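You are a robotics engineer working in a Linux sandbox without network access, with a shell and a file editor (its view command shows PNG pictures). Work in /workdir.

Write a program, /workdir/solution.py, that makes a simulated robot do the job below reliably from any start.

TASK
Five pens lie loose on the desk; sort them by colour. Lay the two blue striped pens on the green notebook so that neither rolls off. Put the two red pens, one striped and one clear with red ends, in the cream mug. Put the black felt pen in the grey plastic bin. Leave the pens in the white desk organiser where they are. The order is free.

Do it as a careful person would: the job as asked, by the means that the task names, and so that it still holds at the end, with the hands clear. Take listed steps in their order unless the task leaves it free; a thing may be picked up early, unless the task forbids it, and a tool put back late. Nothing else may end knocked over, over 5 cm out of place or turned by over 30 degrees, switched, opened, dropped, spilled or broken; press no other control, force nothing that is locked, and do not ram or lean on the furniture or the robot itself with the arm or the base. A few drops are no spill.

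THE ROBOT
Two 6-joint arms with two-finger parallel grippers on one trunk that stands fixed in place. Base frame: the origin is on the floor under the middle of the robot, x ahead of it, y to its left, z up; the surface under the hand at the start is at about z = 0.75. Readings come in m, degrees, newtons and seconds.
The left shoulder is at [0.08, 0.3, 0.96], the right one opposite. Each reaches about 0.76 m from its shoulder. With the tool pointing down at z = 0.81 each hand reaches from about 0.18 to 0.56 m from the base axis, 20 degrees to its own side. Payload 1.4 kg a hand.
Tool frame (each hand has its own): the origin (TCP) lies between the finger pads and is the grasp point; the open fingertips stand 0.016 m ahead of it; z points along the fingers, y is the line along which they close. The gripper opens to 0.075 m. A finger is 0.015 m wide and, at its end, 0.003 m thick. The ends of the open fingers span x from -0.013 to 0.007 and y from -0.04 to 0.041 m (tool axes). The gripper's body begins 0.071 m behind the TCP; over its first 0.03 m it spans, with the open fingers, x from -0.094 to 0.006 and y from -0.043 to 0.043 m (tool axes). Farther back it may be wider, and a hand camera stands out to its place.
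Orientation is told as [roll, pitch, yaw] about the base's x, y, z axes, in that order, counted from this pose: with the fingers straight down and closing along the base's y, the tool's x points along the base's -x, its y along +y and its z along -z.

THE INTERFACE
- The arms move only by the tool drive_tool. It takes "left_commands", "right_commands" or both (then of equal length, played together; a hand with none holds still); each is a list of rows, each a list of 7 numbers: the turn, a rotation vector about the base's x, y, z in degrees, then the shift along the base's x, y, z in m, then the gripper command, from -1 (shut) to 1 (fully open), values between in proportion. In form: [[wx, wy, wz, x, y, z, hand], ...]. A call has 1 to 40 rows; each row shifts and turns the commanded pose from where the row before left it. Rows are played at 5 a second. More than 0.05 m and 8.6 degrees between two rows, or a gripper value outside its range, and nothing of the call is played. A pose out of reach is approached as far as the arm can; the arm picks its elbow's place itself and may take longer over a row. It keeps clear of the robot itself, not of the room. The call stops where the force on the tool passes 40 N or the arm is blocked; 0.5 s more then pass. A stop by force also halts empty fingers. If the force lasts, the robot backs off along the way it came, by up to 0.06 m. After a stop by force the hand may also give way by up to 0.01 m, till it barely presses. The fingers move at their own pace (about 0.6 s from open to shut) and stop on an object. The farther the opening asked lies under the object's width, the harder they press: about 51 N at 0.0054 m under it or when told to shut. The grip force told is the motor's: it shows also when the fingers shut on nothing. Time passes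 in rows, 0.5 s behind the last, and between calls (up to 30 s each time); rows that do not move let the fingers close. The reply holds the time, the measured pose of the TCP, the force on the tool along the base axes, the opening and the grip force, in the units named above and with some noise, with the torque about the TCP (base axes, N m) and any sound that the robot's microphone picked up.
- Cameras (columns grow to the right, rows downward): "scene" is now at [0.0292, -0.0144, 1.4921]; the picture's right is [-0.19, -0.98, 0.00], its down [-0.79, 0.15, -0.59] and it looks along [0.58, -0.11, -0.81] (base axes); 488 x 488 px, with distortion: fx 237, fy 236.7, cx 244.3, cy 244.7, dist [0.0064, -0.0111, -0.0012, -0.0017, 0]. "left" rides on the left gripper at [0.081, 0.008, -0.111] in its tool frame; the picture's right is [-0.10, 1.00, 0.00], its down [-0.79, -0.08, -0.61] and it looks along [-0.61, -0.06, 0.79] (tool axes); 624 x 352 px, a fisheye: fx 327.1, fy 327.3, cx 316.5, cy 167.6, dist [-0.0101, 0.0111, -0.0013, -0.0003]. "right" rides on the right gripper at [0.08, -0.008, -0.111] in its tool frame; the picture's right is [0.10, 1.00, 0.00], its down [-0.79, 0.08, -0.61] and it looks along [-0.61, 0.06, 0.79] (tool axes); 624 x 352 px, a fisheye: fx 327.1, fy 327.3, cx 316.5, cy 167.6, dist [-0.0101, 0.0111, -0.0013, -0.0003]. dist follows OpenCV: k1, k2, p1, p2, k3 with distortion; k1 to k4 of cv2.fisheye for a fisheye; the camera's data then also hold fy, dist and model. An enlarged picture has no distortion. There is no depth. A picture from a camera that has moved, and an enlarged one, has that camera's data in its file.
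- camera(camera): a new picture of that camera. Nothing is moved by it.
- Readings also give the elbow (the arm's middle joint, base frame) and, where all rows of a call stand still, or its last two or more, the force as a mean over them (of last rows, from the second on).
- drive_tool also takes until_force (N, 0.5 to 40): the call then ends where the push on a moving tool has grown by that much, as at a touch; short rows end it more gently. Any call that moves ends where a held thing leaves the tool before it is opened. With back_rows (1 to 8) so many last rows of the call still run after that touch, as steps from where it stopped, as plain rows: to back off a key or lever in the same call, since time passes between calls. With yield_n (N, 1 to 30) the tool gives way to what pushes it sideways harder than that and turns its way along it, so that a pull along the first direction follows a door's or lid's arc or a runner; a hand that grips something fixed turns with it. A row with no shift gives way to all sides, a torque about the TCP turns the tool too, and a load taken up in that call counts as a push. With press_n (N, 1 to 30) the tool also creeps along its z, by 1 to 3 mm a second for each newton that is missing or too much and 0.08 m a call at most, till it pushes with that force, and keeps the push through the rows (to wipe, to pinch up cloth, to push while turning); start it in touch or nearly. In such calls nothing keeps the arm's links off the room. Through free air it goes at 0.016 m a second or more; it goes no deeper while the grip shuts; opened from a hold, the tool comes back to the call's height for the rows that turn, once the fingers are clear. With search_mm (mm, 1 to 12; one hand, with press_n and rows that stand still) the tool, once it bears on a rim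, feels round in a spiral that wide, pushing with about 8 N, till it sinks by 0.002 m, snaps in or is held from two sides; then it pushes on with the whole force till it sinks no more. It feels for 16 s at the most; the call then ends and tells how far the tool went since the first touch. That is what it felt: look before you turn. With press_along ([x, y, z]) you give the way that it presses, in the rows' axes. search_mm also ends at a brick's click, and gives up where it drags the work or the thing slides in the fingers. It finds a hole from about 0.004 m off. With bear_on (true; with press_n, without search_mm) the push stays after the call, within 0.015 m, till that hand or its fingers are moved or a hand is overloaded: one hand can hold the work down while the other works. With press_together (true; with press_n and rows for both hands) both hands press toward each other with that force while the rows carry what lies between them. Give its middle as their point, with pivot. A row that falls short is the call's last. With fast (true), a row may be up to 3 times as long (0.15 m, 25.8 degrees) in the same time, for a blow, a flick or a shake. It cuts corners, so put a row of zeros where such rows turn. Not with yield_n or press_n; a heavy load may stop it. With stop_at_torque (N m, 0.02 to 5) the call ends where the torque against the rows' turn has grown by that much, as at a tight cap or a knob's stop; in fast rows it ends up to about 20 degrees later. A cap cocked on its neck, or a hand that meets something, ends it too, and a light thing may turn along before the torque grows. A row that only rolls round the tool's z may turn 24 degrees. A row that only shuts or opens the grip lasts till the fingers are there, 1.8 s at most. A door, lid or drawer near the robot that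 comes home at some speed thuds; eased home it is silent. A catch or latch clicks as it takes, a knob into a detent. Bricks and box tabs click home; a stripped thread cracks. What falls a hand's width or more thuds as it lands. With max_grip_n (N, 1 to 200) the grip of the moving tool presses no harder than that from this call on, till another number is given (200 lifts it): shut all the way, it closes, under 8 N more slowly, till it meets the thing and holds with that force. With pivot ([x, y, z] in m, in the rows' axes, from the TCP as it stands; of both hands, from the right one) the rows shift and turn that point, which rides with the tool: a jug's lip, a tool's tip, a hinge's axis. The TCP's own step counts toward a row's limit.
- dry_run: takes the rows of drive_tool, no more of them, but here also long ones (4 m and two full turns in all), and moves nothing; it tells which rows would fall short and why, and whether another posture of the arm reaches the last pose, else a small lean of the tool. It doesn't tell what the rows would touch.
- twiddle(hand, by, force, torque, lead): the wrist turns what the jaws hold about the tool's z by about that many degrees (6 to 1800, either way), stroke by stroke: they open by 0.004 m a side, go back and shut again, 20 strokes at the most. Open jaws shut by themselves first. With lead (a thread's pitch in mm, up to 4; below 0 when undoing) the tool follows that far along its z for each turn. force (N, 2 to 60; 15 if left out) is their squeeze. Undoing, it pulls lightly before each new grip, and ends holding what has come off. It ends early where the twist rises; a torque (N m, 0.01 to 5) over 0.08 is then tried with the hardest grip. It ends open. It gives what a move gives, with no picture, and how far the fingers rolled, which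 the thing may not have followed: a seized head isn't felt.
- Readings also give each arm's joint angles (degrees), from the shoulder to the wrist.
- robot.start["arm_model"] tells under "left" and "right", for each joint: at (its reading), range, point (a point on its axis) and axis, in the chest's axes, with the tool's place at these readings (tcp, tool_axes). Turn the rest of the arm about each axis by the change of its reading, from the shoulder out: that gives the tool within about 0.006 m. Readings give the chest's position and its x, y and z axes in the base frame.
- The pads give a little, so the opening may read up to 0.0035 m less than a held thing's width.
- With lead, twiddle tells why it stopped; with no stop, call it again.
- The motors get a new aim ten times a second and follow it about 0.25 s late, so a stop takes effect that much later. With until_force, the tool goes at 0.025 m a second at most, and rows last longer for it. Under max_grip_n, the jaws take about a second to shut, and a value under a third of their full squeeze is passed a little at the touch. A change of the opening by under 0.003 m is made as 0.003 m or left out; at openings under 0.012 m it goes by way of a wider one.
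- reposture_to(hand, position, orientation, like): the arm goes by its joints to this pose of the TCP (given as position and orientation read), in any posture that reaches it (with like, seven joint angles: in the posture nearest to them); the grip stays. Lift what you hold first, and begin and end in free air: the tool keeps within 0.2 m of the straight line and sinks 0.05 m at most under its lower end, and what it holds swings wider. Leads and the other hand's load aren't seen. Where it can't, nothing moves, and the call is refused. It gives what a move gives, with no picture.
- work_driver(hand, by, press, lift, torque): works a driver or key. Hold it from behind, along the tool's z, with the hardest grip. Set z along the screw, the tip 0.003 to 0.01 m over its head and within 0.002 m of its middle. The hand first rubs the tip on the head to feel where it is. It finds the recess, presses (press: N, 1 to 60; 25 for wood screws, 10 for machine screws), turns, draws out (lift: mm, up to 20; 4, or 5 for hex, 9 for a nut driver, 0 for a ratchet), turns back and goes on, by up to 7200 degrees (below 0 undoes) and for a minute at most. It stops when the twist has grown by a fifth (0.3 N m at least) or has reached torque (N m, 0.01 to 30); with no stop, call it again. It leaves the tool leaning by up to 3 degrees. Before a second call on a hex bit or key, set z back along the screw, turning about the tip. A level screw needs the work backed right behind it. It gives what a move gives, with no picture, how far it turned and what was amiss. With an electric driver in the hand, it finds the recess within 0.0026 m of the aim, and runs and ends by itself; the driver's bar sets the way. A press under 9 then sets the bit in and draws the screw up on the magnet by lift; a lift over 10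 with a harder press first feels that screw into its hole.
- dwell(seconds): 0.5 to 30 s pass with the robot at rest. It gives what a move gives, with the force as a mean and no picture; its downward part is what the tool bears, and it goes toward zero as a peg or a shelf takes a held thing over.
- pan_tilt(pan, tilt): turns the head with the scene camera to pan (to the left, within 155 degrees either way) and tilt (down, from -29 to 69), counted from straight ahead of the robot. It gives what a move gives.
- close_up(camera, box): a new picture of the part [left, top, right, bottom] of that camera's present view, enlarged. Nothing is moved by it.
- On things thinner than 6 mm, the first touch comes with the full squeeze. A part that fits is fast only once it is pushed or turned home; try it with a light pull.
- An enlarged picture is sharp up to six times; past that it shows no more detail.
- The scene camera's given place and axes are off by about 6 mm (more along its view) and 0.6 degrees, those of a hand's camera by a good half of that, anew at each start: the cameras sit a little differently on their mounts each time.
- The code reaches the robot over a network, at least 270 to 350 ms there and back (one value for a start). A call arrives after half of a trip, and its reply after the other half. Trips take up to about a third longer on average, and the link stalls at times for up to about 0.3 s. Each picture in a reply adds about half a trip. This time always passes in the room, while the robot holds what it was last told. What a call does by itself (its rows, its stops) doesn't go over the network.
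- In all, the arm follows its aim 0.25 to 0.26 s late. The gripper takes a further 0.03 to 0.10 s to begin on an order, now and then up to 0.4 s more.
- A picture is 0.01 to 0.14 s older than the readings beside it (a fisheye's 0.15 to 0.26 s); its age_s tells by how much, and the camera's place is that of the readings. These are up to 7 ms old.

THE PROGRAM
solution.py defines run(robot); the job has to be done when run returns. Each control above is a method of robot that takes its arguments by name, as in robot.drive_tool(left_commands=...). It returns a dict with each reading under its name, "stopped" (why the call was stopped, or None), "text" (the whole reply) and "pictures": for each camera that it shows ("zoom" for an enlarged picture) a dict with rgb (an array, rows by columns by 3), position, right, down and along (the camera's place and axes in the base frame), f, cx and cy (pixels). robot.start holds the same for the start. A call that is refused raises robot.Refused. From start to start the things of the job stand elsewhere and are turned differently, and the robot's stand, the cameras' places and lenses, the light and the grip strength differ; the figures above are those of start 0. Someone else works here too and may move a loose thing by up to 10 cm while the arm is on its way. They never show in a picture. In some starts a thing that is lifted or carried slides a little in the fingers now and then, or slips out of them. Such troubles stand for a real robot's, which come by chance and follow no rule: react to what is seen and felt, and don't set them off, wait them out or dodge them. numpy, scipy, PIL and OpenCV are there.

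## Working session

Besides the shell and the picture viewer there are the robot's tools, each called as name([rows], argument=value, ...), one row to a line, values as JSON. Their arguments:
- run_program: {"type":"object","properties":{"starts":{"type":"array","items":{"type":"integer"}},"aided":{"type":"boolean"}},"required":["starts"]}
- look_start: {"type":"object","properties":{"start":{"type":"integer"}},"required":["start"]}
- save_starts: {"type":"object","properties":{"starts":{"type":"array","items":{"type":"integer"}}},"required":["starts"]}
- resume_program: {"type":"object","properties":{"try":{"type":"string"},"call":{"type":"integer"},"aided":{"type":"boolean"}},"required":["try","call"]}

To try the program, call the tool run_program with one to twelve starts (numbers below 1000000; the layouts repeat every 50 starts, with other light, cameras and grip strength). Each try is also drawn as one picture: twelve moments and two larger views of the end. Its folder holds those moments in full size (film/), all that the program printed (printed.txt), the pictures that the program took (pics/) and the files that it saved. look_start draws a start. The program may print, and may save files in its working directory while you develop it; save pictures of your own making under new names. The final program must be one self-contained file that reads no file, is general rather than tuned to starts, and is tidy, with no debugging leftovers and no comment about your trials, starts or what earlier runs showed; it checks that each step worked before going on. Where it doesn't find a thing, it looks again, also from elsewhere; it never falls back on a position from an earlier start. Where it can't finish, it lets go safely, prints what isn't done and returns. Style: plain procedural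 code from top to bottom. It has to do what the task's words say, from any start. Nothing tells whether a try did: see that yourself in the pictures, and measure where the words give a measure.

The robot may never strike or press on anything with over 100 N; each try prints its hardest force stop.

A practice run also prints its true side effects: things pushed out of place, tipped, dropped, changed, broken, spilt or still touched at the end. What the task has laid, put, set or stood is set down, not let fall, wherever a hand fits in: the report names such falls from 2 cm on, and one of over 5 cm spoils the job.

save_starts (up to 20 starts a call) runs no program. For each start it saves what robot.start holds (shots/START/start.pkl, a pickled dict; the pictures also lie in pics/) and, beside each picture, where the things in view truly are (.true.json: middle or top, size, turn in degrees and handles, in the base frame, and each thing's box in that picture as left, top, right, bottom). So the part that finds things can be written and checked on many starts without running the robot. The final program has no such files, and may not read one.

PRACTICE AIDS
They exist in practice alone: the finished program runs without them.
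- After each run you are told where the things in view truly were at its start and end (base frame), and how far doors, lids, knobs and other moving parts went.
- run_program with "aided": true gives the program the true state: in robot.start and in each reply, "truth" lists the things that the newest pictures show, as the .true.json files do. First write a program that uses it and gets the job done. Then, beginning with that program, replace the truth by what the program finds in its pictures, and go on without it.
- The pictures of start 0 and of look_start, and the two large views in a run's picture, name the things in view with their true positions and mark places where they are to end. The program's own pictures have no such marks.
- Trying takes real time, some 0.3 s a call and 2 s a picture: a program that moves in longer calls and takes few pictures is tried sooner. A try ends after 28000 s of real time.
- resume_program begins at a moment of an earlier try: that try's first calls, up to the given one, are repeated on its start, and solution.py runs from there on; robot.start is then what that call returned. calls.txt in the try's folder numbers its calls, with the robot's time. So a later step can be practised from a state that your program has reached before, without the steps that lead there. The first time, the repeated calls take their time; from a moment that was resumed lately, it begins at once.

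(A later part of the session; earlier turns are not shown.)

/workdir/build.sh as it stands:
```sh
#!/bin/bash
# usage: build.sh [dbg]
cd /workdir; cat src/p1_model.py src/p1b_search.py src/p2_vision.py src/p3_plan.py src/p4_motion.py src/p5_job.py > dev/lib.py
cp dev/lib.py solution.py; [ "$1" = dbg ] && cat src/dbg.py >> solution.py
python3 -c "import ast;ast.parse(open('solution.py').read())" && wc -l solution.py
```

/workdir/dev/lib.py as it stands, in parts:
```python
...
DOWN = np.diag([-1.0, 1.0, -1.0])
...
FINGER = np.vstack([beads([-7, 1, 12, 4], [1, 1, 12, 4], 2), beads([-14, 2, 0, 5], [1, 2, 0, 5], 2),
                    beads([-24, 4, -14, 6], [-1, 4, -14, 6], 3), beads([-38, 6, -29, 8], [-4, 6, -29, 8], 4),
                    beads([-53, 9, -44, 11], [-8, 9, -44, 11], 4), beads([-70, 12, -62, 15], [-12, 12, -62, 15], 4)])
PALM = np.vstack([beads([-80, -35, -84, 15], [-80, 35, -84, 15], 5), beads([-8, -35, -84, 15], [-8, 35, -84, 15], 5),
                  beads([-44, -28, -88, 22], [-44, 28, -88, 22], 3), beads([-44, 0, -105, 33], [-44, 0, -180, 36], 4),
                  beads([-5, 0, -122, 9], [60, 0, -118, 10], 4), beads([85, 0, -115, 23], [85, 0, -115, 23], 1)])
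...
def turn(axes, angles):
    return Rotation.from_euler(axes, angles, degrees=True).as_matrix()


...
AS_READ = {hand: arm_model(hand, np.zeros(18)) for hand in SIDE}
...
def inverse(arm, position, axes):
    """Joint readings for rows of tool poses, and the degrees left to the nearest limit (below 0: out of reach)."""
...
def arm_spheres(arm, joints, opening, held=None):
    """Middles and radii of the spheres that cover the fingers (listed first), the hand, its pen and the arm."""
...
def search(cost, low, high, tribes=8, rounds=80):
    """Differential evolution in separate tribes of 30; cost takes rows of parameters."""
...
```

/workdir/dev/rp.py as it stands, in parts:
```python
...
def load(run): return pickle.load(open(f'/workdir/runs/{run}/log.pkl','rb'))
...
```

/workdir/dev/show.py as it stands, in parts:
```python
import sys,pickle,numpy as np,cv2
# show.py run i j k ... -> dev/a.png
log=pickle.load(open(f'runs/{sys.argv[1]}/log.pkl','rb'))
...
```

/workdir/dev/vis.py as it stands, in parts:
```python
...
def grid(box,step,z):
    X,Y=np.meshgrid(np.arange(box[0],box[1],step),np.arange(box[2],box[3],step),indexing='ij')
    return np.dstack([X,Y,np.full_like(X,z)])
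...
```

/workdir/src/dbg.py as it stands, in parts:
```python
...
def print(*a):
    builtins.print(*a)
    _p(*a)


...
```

run_program(starts=[1], aided=true)

```text
start 1: the program ran to its end; ended at 36 s after 110 calls; force stops 0; side effects: none; picture: runs/010_start1/film.png
truly, at the start (base frame, m): clear gel pen middle [0.317, 0.15, 0.754], turned -90.0 degrees; mug middle [0.542, 0.259, 0.797], turned -52.0 degrees; striped ballpoint pen middle [0.317, 0.09, 0.754], turned -90.0 degrees; felt pen middle [0.317, 0.03, 0.754], turned -90.0 degrees; parts bin middle [0.54, 0.038, 0.812], turned 175.0 degrees; striped ballpoint pen middle [0.317, -0.03, 0.754], turned -90.0 degrees; notebook middle [0.331, -0.323, 0.756], turned -165.0 degrees; striped ballpoint pen middle [0.317, -0.09, 0.754], turned -90.0 degrees; new sealing strip middle [0.5, -0.3, 0.754], turned -90.0 degrees; new sealing strip length middle [0.5, -0.258, 0.753], turned to 0.0 degrees (shut 0.0, open 50.0); new sealing strip length middle [0.5, -0.342, 0.753], turned to 0.0 degrees (shut 0.0, open 50.0); new sealing strip length middle [0.5, -0.216, 0.753], turned to -0.0 degrees (shut 0.0, open 50.0); new sealing strip length middle [0.5, -0.384, 0.753], turned to -0.0 degrees (shut 0.0, open 50.0); new sealing strip length middle [0.5, -0.174, 0.753], turned to -0.0 degrees (shut 0.0, open 50.0); new sealing strip length middle [0.5, -0.426, 0.753], turned to -0.0 degrees (shut 0.0, open 50.0); steel screw dish middle [0.562, -0.215, 0.76], turned -90.0 degrees
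truly, at the end (base frame, m): clear gel pen middle [0.317, 0.15, 0.754], turned -90.0 degrees; mug middle [0.542, 0.259, 0.797], turned -52.0 degrees; striped ballpoint pen middle [0.317, 0.09, 0.754], turned -90.0 degrees; felt pen middle [0.317, 0.03, 0.754], turned -90.0 degrees; parts bin middle [0.54, 0.038, 0.812], turned 175.0 degrees; striped ballpoint pen middle [0.317, -0.03, 0.754], turned -90.0 degrees; notebook middle [0.331, -0.323, 0.756], turned -165.0 degrees; striped ballpoint pen middle [0.317, -0.09, 0.754], turned -90.0 degrees; new sealing strip middle [0.5, -0.3, 0.754], turned -90.0 degrees; new sealing strip length middle [0.5, -0.258, 0.753], turned to 0.0 degrees (shut 0.0, open 50.0); new sealing strip length middle [0.5, -0.342, 0.753], turned to 0.0 degrees (shut 0.0, open 50.0); new sealing strip length middle [0.5, -0.216, 0.753], turned to -0.0 degrees (shut 0.0, open 50.0); new sealing strip length middle [0.5, -0.384, 0.753], turned to -0.0 degrees (shut 0.0, open 50.0); new sealing strip length middle [0.5, -0.174, 0.753], turned to -0.0 degrees (shut 0.0, open 50.0); new sealing strip length middle [0.5, -0.426, 0.753], turned to -0.0 degrees (shut 0.0, open 50.0); steel screw dish middle [0.562, -0.215, 0.76], turned -90.0 degrees
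truly, parts that move: new sealing strip length turns from 0 (shut) to 50 (open) degrees: 0 at the start, 0 to 0 on the way, 0 at the end; new sealing strip length turns from 0 (shut) to 50 (open) degrees: 0 at the start, 0 to 0 on the way, 0 at the end; new sealing strip length turns from 0 (shut) to 50 (open) degrees: -0 at the start, -0 to -0 on the way, -0 at the end; new sealing strip length turns from 0 (shut) to 50 (open) degrees: -0 at the start, -0 to -0 on the way, -0 at the end; new sealing strip length turns from 0 (shut) to 50 (open) degrees: -0 at the start, -0 to -0 on the way, -0 at the end; new sealing strip length turns from 0 (shut) to 50 (open) degrees: -0 at the start, -0 to -0 on the way, -0 at the end
right hand would fall short: row 26, 27, 28, 29, 30, 31, 32, 33, 34, 35, 36, 37, 38 (row 26: the arm would meet the robot's body; short by 0.012 m and 0.0 degrees; no clear posture reaches the last pose from here)
```

```bash
cd /workdir && bash build.sh dbg && cat > dev/t23.py <<'E'
import sys,re,pickle; sys.path.insert(0,'dev')
from lib import *
np.set_printoptions(suppress=True,precision=3,linewidth=200)
out=pickle.load(open('runs/010_start1/probe.pkl','rb')); arm=AS_READ['right']
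rows=[];free=[]
from collections import Counter
c=Counter()
for q,t in out:
    m=re.search(r"\(row (\d+): ([^;)]*)",t)
    c[m.group(2) if m else t[:40]]+=1
    if not m: free.append(q[-1]); continue
    i=int(m.group(1))-1
    if 'body' in m.group(2) and i>=8: rows.append((q[i]+q[i-1])/2)
print(c,len(rows),len(free))
M,r=arm_spheres(arm,np.array(rows),.075)
def d(p,M):
    e=np.stack([M[...,0]-p[0],np.abs(M[...,1])-p[1]],-1)
    return (np.linalg.norm(np.maximum(e,0),axis=-1)+np.minimum(e.max(-1),0)-r-p[2])
f=least_squares(lambda p:d(p,M).min(1),[.08,.12,.03],loss='soft_l1',f_scale=.01); print(f.x,f.fun.std())
D=d(f.x,M); k=D.argmin(1)
for i in np.argsort(D.min(1))[::-1][::2]: print(k[i],M[i,k[i]],r[k[i]],round(D[i].min()*1000))
if free: print(np.sort(d(f.x,arm_spheres(arm,np.array(free),.075)[0]).min(1))[:10])
print(2*len(FINGER),len(PALM))
E
python3 dev/t23.py
```

```text
1339 solution.py
Counter({"the arm would meet the robot's body": 64, 'every row is in reach': 44, 'the arm would meet the other arm': 2}) 64 44
[ 0.054  0.258 -0.008] 0.01304525274621665
74 [ 0.105 -0.304  1.04 ] 0.04 37
74 [ 0.098 -0.268  1.039] 0.04 13
74 [ 0.098 -0.254  1.034] 0.04 12
74 [ 0.095 -0.227  1.018] 0.04 9
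74 [ 0.095 -0.241  1.029] 0.04 9
74 [ 0.093 -0.243  1.03 ] 0.04 7
74 [ 0.092 -0.23   1.022] 0.04 6
74 [ 0.092 -0.24   1.029] 0.04 6
74 [ 0.087 -0.276  1.043] 0.04 5
73 [ 0.091 -0.274  1.103] 0.043333333333333335 5
69 [ 0.074 -0.291  1.187] 0.0414 5
74 [ 0.089 -0.209  0.996] 0.04 3
66 [ 0.042 -0.304  1.207] 0.0516 2
74 [ 0.088 -0.239  1.03 ] 0.04 2
74 [ 0.088 -0.23   1.024] 0.04 2
74 [ 0.087 -0.247  1.034] 0.04 1
74 [ 0.087 -0.221  1.015] 0.04 1
74 [ 0.086 -0.25   1.036] 0.04 0
71 [ 0.081 -0.29   1.224] 0.05 0
65 [ 0.096 -0.276  1.246] 0.055 -2
73 [ 0.085 -0.267  1.102] 0.043333333333333335 -3
61 [ 0.079 -0.262  1.117] 0.036 -3
71 [ 0.029 -0.296  1.219] 0.05 -4
74 [ 0.081 -0.248  1.036] 0.04 -5
74 [ 0.081 -0.236  1.029] 0.04 -5
74 [ 0.079 -0.25   1.037] 0.04 -7
65 [ 0.076 -0.291  1.244] 0.055 -8
74 [ 0.076 -0.233  1.028] 0.04 -11
71 [ 0.076 -0.278  1.224] 0.05 -12
72 [ 0.08  -0.256  1.162] 0.04666666666666666 -13
71 [ 0.077 -0.217  1.216] 0.05 -19
59 [ 0.036 -0.143  0.89 ] 0.023 -33
[-0.05  -0.049 -0.048 -0.046 -0.035 -0.031 -0.03  -0.029 -0.028 -0.026]
38 22
```

```bash
cd /workdir && cat >> dev/t23.py <<'E'
print('----')
F=arm_spheres(arm,np.array(free),.075)[0]
def d2(P,M):
    P=P[:,None,None,:]
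    e=np.stack([M[None,...,0]-P[...,0],np.abs(M[None,...,1])-P[...,1]],-1)
    return (np.linalg.norm(np.maximum(e,0),axis=-1)+np.minimum(e.max(-1),0)-r-P[...,2])
best,c=search(lambda P:np.abs(d2(P,M).min(2)).mean(1)+np.maximum(-d2(P,F).min(2),0).mean(1),[-.05,0,0],[.2,.2,.15],2,40)
print(best,c); D=d2(best[None],M)[0]; k=D.argmin(1)
for i in np.argsort(D.min(1))[::-1][np.r_[0:10,12:64:4,63]]: print(k[i],M[i,k[i]],round(r[k[i]],3),round(D[i].min()*1000),rows[i].round())
print(np.sort(d2(best[None],F)[0].min(1))[:10])
E
python3 dev/t23.py | sed -n '/----/,$p'
```

```text
----
[-0.045  0.2    0.091] 0.022422362741878074
74 [ 0.105 -0.304  1.04 ] 0.04 52 [ -5.  18. 151.  32.  46. 116.]
74 [ 0.098 -0.268  1.039] 0.04 28 [ 40.  20. 119.  66.   5. -37.]
74 [ 0.09  -0.278  1.042] 0.04 26 [ 35.  12. 145.  28.  -4.  70.]
74 [ 0.089 -0.279  1.043] 0.04 24 [ 36.  11. 144.   6.  -3. -19.]
74 [ 0.098 -0.254  1.034] 0.04 22 [ 50.  28. 122.  13.  -7. -31.]
74 [ 0.091 -0.268  1.04 ] 0.04 22 [ 46.  17. 124.  53.   3. -48.]
74 [ 0.087 -0.276  1.043] 0.04 21 [ 42.  11. 134.  45.   2. -30.]
72 [ 0.097 -0.269  1.162] 0.047 21 [ 40.   8. 149.   6.  -7.   5.]
74 [ 0.1   -0.232  1.02 ] 0.04 18 [ 59.  44.  98.  45.  13. -45.]
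74 [ 0.099 -0.225  1.014] 0.04 15 [ 63.  50.  78.  43.  21. -93.]
71 [ 0.081 -0.29   1.224] 0.05 14 [ 25.   1. 148.  35.  17.  77.]
74 [ 0.092 -0.24   1.029] 0.04 12 [ 62.  35. 147. -42. -77. -49.]
74 [ 0.092 -0.23   1.022] 0.04 10 [ 65.  43. 137. -52. -56. -31.]
71 [ 0.083 -0.278  1.224] 0.05 9 [ 45.   3. 146.   2. -32. -54.]
74 [ 0.088 -0.239  1.03 ] 0.04 8 [ 65.  34. 102.  53. -58. -94.]
74 [ 0.092 -0.21   0.996] 0.04 7 [ 70.  64.  59.  67. -13.  31.]
71 [ 0.064 -0.298  1.224] 0.05 5 [ 34.  -3. 153.  19.  -7.  25.]
66 [ 0.016 -0.333  1.205] 0.052 4 [ 37. -31. 153.  25. -14.  -1.]
71 [ 0.085 -0.26   1.223] 0.05 2 [ 58.   6. 130.  43. -12. -89.]
71 [ 0.043 -0.31   1.221] 0.05 0 [ 31.  -9. 157.  -9. -22. -30.]
65 [ 0.056 -0.303  1.244] 0.055 -1 [ 38. -13. 157.  21.  -9. -27.]
65 [ 0.089 -0.219  1.241] 0.055 -10 [ 70.   5. 150. -51.  15.   7.]
65 [ 0.012 -0.311  1.235] 0.055 -21 [ 13. -23. 158.  32.  21.  73.]
60 [0.018 0.029 1.057] 0.042 -70 [  97.    5.  118.   67.  -75. -100.]
[-0.05  -0.049 -0.048 -0.046 -0.03  -0.029 -0.027 -0.024 -0.024 -0.02 ]
```

```bash
cd /workdir && sed -i '/^print(.----.)/,$d' dev/t23.py && cat >> dev/t23.py <<'E'
print('----')
F=arm_spheres(arm,np.array(free),.075)[0]
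import matplotlib; matplotlib.use('Agg'); import matplotlib.pyplot as plt
fig,ax=plt.subplots(1,3,figsize=(15,5))
for X,col in ((F,'g'),(M,'r')):
    X=X[:,:65]; k=(X[...,0]-r[:65]).argmin(1); P=X[np.arange(len(X)),k]; x=P[:,0]-r[k]
    ax[0].scatter(P[:,1],x,c=col); ax[1].scatter(x,P[:,2],c=col); ax[2].scatter(P[:,1],P[:,2],c=col)
    for a,b,c_ in zip(P[:,1],x,k): ax[0].text(a,b,str(c_),size=7)
for a in ax: a.grid()
plt.tight_layout(); plt.savefig('dev/a.png',dpi=80)
E
python3 dev/t23.py | sed -n '/----/,$p'
```

```text
----Traceback (most recent call last):
  File "/workdir/dev/t23.py", line 26, in <module>
    import matplotlib; matplotlib.use('Agg'); import matplotlib.pyplot as plt
    ^^^^^^^^^^^^^^^^^
ModuleNotFoundError: No module named 'matplotlib'
```

View /workdir/dev/a.png

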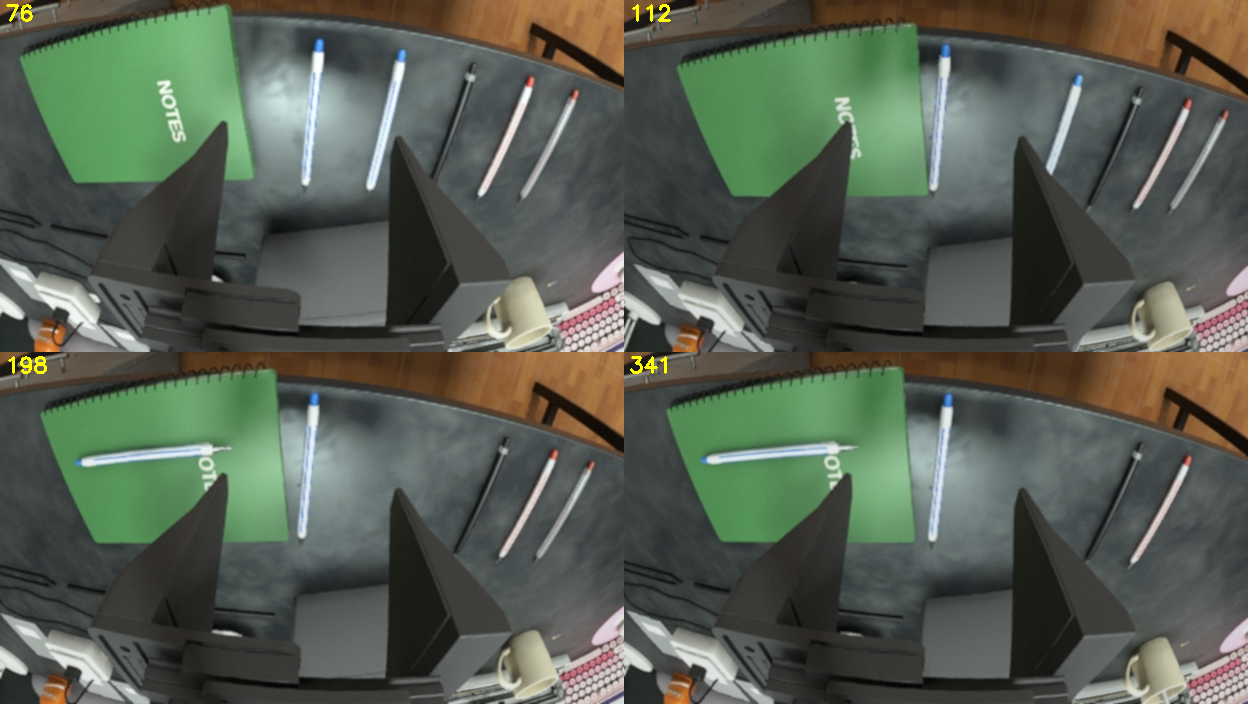

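```bash
cd /workdir && sed -i '/^print(.----.)/,$d' dev/t23.py && cat >> dev/t23.py <<'E'
print('----')
F=arm_spheres(arm,np.array(free),.075)[0]
for X,name in ((M,'blocked'),(F,'free')):
    X=X[:,:69]; e=np.hypot(X[...,0],np.maximum(np.abs(X[...,1])-.1,0))-r[:69]; k=e.argmin(1); P=X[np.arange(len(X)),k]
    o=np.argsort(P[:,2]) if name=='blocked' else np.argsort(e.min(1))[:14]
    print(name,' | '.join(f"{k[i]} x{1000*(P[i,0]-r[k[i]]):.0f} y{1000*P[i,1]:.0f} z{1000*P[i,2]:.0f}" for i in o))
E
python3 dev/t23.py | sed -n '/----/,$p'
```

```text
----
blocked 15 x155 y-233 z867 | 59 x68 y-81 z888 | 59 x13 y-143 z890 | 59 x68 y-212 z897 | 59 x31 y19 z899 | 59 x102 y7 z900 | 59 x82 y-40 z905 | 15 x121 y-167 z938 | 59 x79 y-16 z939 | 59 x87 y-166 z950 | 59 x95 y-101 z965 | 18 x96 y-142 z992 | 18 x121 y-196 z994 | 59 x117 y-127 z996 | 59 x73 y-247 z1004 | 60 x-24 y29 z1057 | 65 x97 y-17 z1095 | 65 x100 y-33 z1111 | 65 x90 y-40 z1118 | 68 x65 y-162 z1130 | 65 x45 y-31 z1136 | 65 x107 y-78 z1154 | 67 x66 y-180 z1158 | 65 x76 y-60 z1160 | 65 x86 y-62 z1164 | 65 x120 y-78 z1165 | 68 x31 y-288 z1166 | 65 x112 y-74 z1166 | 65 x104 y-80 z1170 | 65 x106 y-110 z1176 | 65 x109 y-87 z1179 | 65 x54 y-89 z1185 | 65 x71 y-97 z1186 | 65 x89 y-89 z1189 | 66 x55 y-197 z1190 | 65 x87 y-92 z1193 | 65 x90 y-113 z1194 | 65 x112 y-120 z1200 | 67 x84 y-201 z1201 | 65 x96 y-113 z1205 | 65 x87 y-109 z1205 | 65 x73 y-111 z1210 | 65 x90 y-119 z1210 | 65 x103 y-129 z1212 | 65 x87 y-143 z1212 | 65 x122 y-160 z1216 | 65 x98 y-150 z1222 | 65 x70 y-142 z1223 | 65 x70 y-186 z1227 | 65 x59 y-147 z1230 | 65 x60 y-152 z1234 | 65 x-43 y-311 z1235 | 65 x99 y-233 z1236 | 65 x81 y-237 z1239 | 65 x93 y-236 z1239 | 65 x65 y-201 z1244 | 65 x21 y-291 z1244 | 65 x41 y-276 z1246 | 65 x55 y-251 z1247 | 65 x37 y-281 z1247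 | 65 x61 y-274 z1247 | 65 x8 y-300 z1249 | 65 x47 y-274 z1250 | 65 x62 y-226 z1250
free 59 x-4 y-70 z892 | 59 x-3 y104 z977 | 59 x-2 y-85 z949 | 54 x0 y50 z1061 | 59 x16 y-129 z995 | 59 x29 y-113 z1019 | 65 x26 y-132 z1230 | 65 x40 y-108 z1211 | 59 x15 y-155 z1072 | 59 x45 y20 z923 | 59 x45 y-54 z1045 | 59 x45 y89 z994 | 59 x45 y12 z955 | 62 x53 y-63 z1114
```

```bash
cd /workdir && sed -i '/^print(.----.)/,$d' dev/t23.py && cat >> dev/t23.py <<'E'
print('----')
R=np.array(rows); Fq=np.array(free)
def info(Q):
    X=arm_spheres(arm,Q,.075)[0]
    ds=(np.linalg.norm(X[:,:65]-arm['shoulder'],axis=2)-r[:65]).min(1)
    return [f"{q.round().astype(int)} s{1000*a:.0f}" for q,a in zip(Q,ds)]
I=info(R); print('blocked'); o=np.argsort(R[:,0])
for i in range(0,len(o),4): print(' | '.join(I[j] for j in o[i:i+4]))
I=info(Fq); print('free'); o=np.argsort(Fq[:,0])
for i in range(0,len(o),4): print(' | '.join(I[j] for j in o[i:i+4]))
log=pickle.load(open('runs/009_start7/log.pkl','rb')); print([log[i][2].get('right_joint angles') for i in (444,446,447,450)])
E
python3 dev/t23.py | sed -n '/----/,$p'
```

```text
----
blocked
[ -7 -11 150  43  17 -26] s66 | [ -5  18 151  32  46 116] s129 | [  2 -74 163  34  51  22] s56 | [ 13 -23 158  32  21  73] s96
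[ 25   1 148  35  17  77] s138 | [ 30  -5 153  19  19 -98] s140 | [ 31  -9 157  -9 -22 -30] s137 | [ 31  -2 146  38  -5  23] s74
[ 34  -3 153  19  -7  25] s97 | [ 34 -42 141  47   1 -10] s55 | [ 35 -27 151  43  14  69] s112 | [ 35  12 145  28  -4  70] s162
[ 36  11 144   6  -3 -19] s164 | [ 37 -31 153  25 -14  -1] s64 | [ 38 -13 157  21  -9 -27] s89 | [ 40   8 149   6  -7   5] s131
[ 40  20 119  66   5 -37] s171 | [ 42  11 134  45   2 -30] s121 | [ 45   3 146   2 -32 -54] s185 | [ 46  17 124  53   3 -48] s185
[ 50  28 122  13  -7 -31] s259 | [ 51  11 145  16  -1 -64] s180 | [ 53   9 130  32  11  20] s149 | [ 54   1 133  30   8  12] s135
[ 58   6 130  43 -12 -89] s207 | [ 58  27 115  31  10  13] s217 | [ 59  13 131  20 -53 -64] s236 | [ 59  35 112  -9  48  34] s316
[ 59  44  98  45  13 -45] s296 | [  60   33  103   54  -34 -110] s292 | [ 60  15 150 -14 -65 -58] s171 | [ 62  35 147 -42 -77 -49] s183
[ 62  26 136 -42  18  15] s228 | [ 63  50  78  43  21 -93] s405 | [ 63  28 113  38  -6 -41] s247 | [ 64 -84 168  24 -15  -5] s57
[  64   37   92   69  -10 -116] s290 | [64 46 80 54 11 11] s298 | [65 48 93 57 -9 29] s264 | [ 65  34 102  53 -58 -94] s307
[ 65  43 137 -52 -56 -31] s223 | [ 65   8 160 -74   1   0] s129 | [ 65  32 133 -33   3   6] s240 | [ 66   8 153 -42 -59 -23] s155
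[ 66  43 116 -30  16   5] s302 | [  67   38   84   75  -10 -111] s307 | [ 68  25 123 -11 -10  -4] s278 | [ 68  41  93  24 -47 -72] s376
[68 42 92 25  7 33] s354 | [ 70  24 112  21 -10 -15] s265 | [ 70  34 101  18  -5 -36] s341 | [ 70   5 150 -51  15   7] s169
[ 70  24 116   3  -8  -4] s291 | [ 70  64  59  67 -13  31] s357 | [ 71  49  87  19 -12  -6] s369 | [  72   64   48   85  -57 -109] s414
[ 72  34 135 -52 -26  -9] s231 | [ 72  65  85 -44 -67 -16] s396 | [ 74  53  64  45 -11 -13] s379 | [ 74 -23 155  31 -37 -68] s109
[ 77  35 131 -67 -73 -10] s245 | [  79   14  119   52  -38 -100] s236 | [ 81  53 105 -52 -69 -14] s340 | [  97    5  118   67  -75 -100] s222
free
[ 21  12 172 -73  58  20] s75 | [ 21  36 164 -86  11   5] s109 | [  40   32  123   53  -43 -117] s209 | [ 40   2 174 -67   2  -2] s68
[ 48 -14 122  70   8   1] s114 | [ 48 -29 131  68  17  58] s119 | [ 50   6 112  68  12 -44] s201 | [ 51 -18 142  56   0  25] s66
[  53   -4  133   71  -26 -116] s115 | [ 55   9 174 -79 -20  -6] s67 | [ 55 -37 126  70 -14 -64] s128 | [  55   25  113   23    7 -117] s307
[ 56  -1 155 -47  48  11] s149 | [ 56 -53 136  59  -4   4] s53 | [ 58  30 155 -87  21   3] s148 | [ 59  24  87  69  25 -80] s319
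[ 59 -18 131  55  -8 -61] s155 | [ 60  -6 116  74  -3   2] s138 | [ 62  22  87  66  17 -57] s315 | [  62   38   82   64   21 -116] s347
[  64   17   91   78    4 -105] s268 | [  64   12  122   70  -42 -116] s177 | [ 64 -39 139  55 -18 -36] s79 | [ 65 -10 151 -25  22   5] s161
[ 65  16 103  67   0 -16] s193 | [ 66 -41 142  51  -7  17] s56 | [ 66 -24 121  58   1  17] s131 | [  67  -18  133   79  -37 -116] s100
[  68   32   87   70  -16 -116] s305 | [ 70   2 136  -2  11  -2] s217 | [ 70  22 109  72 -10   0] s166 | [ 70   2 110  41   1 -20] s215
[ 71   3 105  51  -5 -37] s238 | [  75    0  123   60  -32 -116] s187 | [ 76  34  76  50  -5 -46] s368 | [  79   14  112   71  -41 -116] s218
[  80   38   68   79  -23 -101] s358 | [ 81 -26 133  39 -31 -42] s153 | [ 82  -2 131 -10 -14  -2] s243 | [  83   28   99   79  -75 -114] s281
[ 85 -12 132  48 -42 -72] s182 | [ 87  21  90  59 -42 -92] s335 | [  91    5  129   63  -51 -105] s164 | [ 92  13 125 -31 -49 -14] s270
[[45.1, 48.4, 0.0, 59.9, 68.9, 90.3, 42.2], [61.0, 33.8, 0.0, 107.2, 17.8, 123.1, 52.9], [57.2, 37.5, 0.0, 105.2, 13.0, 122.2, 48.9], [57.3, 36.4, 0.0, 108.3, 8.4, 123.0, 48.2]]
```

View /workdir/runs/009_start7/film.png

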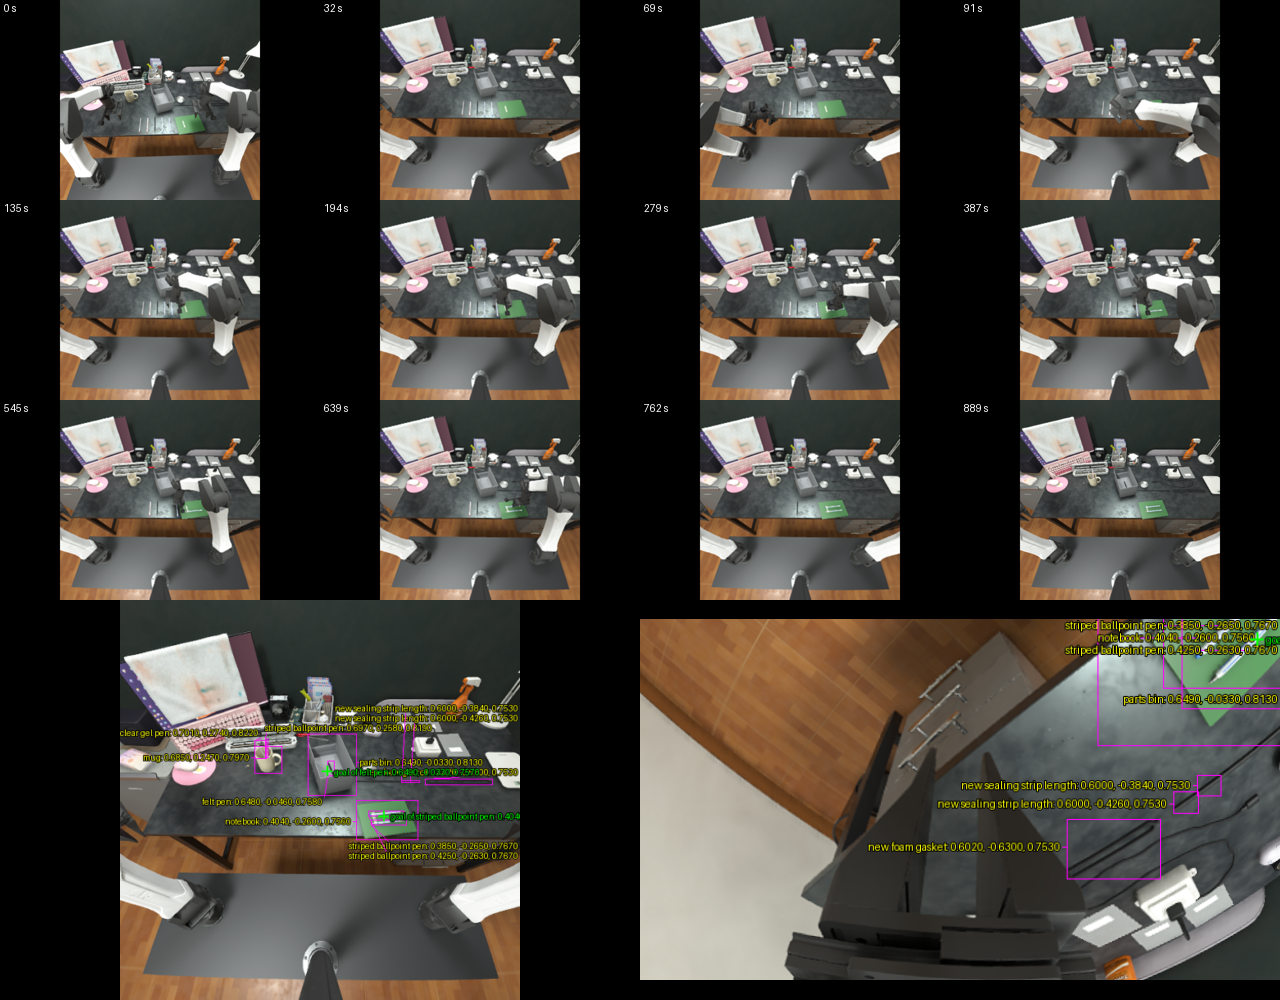

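```bash
cd /workdir && sed -i '/^print(.----.)/,$d' dev/t23.py && cat >> dev/t23.py <<'E'
print('----')
F=arm_spheres(arm,np.array(free),.075)[0]
def d2(P,M):
    P=P[:,None,None,:]
    e=np.stack([M[None,...,0]-P[...,0],M[None,...,2]-P[...,1]],-1)
    return (np.linalg.norm(np.maximum(e,0),axis=-1)+np.minimum(e.max(-1),0)-r-P[...,2])
best,c=search(lambda P:np.abs(d2(P,M).min(2)).mean(1)+np.maximum(-d2(P,F).min(2),0).mean(1),[0,.7,0],[.3,.9,.08],2,40)
print(best,c); D=d2(best[None],M)[0]; k=D.argmin(1)
print([(int(k[i]),round(D[i].min()*1000)) for i in np.argsort(D.min(1))[::-1]])
print(np.sort(d2(best[None],F)[0].min(1))[:10])
q=inverse(arm,np.array([0.3203,0.0437,0.8004]),turn('xyz',pickle.load(open('runs/009_start7/log.pkl','rb'))[446][2]['right_orientation'])@DOWN)[0]
print(d2(best[None],arm_spheres(arm,q,.034)[0]).min())
E
python3 dev/t23.py | sed -n '/----/,$p'
```

```text
----
[0.16  0.868 0.   ] 0.009146398472830145
[(1, 89), (59, 43), (59, 40), (59, 27), (59, 23), (18, 11), (18, 9), (15, 8), (20, 7), (59, 7), (59, 6), (59, 6), (29, 6), (20, 6), (18, 6), (15, 5), (59, 4), (33, 4), (33, 4), (15, 3), (29, 3), (18, 3), (59, 3), (18, 2), (1, 2), (14, 2), (18, 2), (14, 1), (25, 1), (59, 1), (59, 0), (14, 0), (25, 0), (6, 0), (0, 0), (18, 0), (1, 0), (59, -1), (6, -1), (59, -1), (18, -1), (1, -2), (10, -2), (62, -2), (2, -2), (59, -2), (11, -3), (59, -5), (15, -5), (15, -6), (59, -6), (59, -6), (59, -8), (59, -8), (59, -8), (59, -9), (54, -16), (59, -17), (59, -17), (54, -19), (59, -20), (59, -21), (59, -22), (64, -29)]
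[-0.004 -0.003 -0.     0.     0.001  0.003  0.003  0.004  0.005  0.005]
-0.0013411645981240962
```

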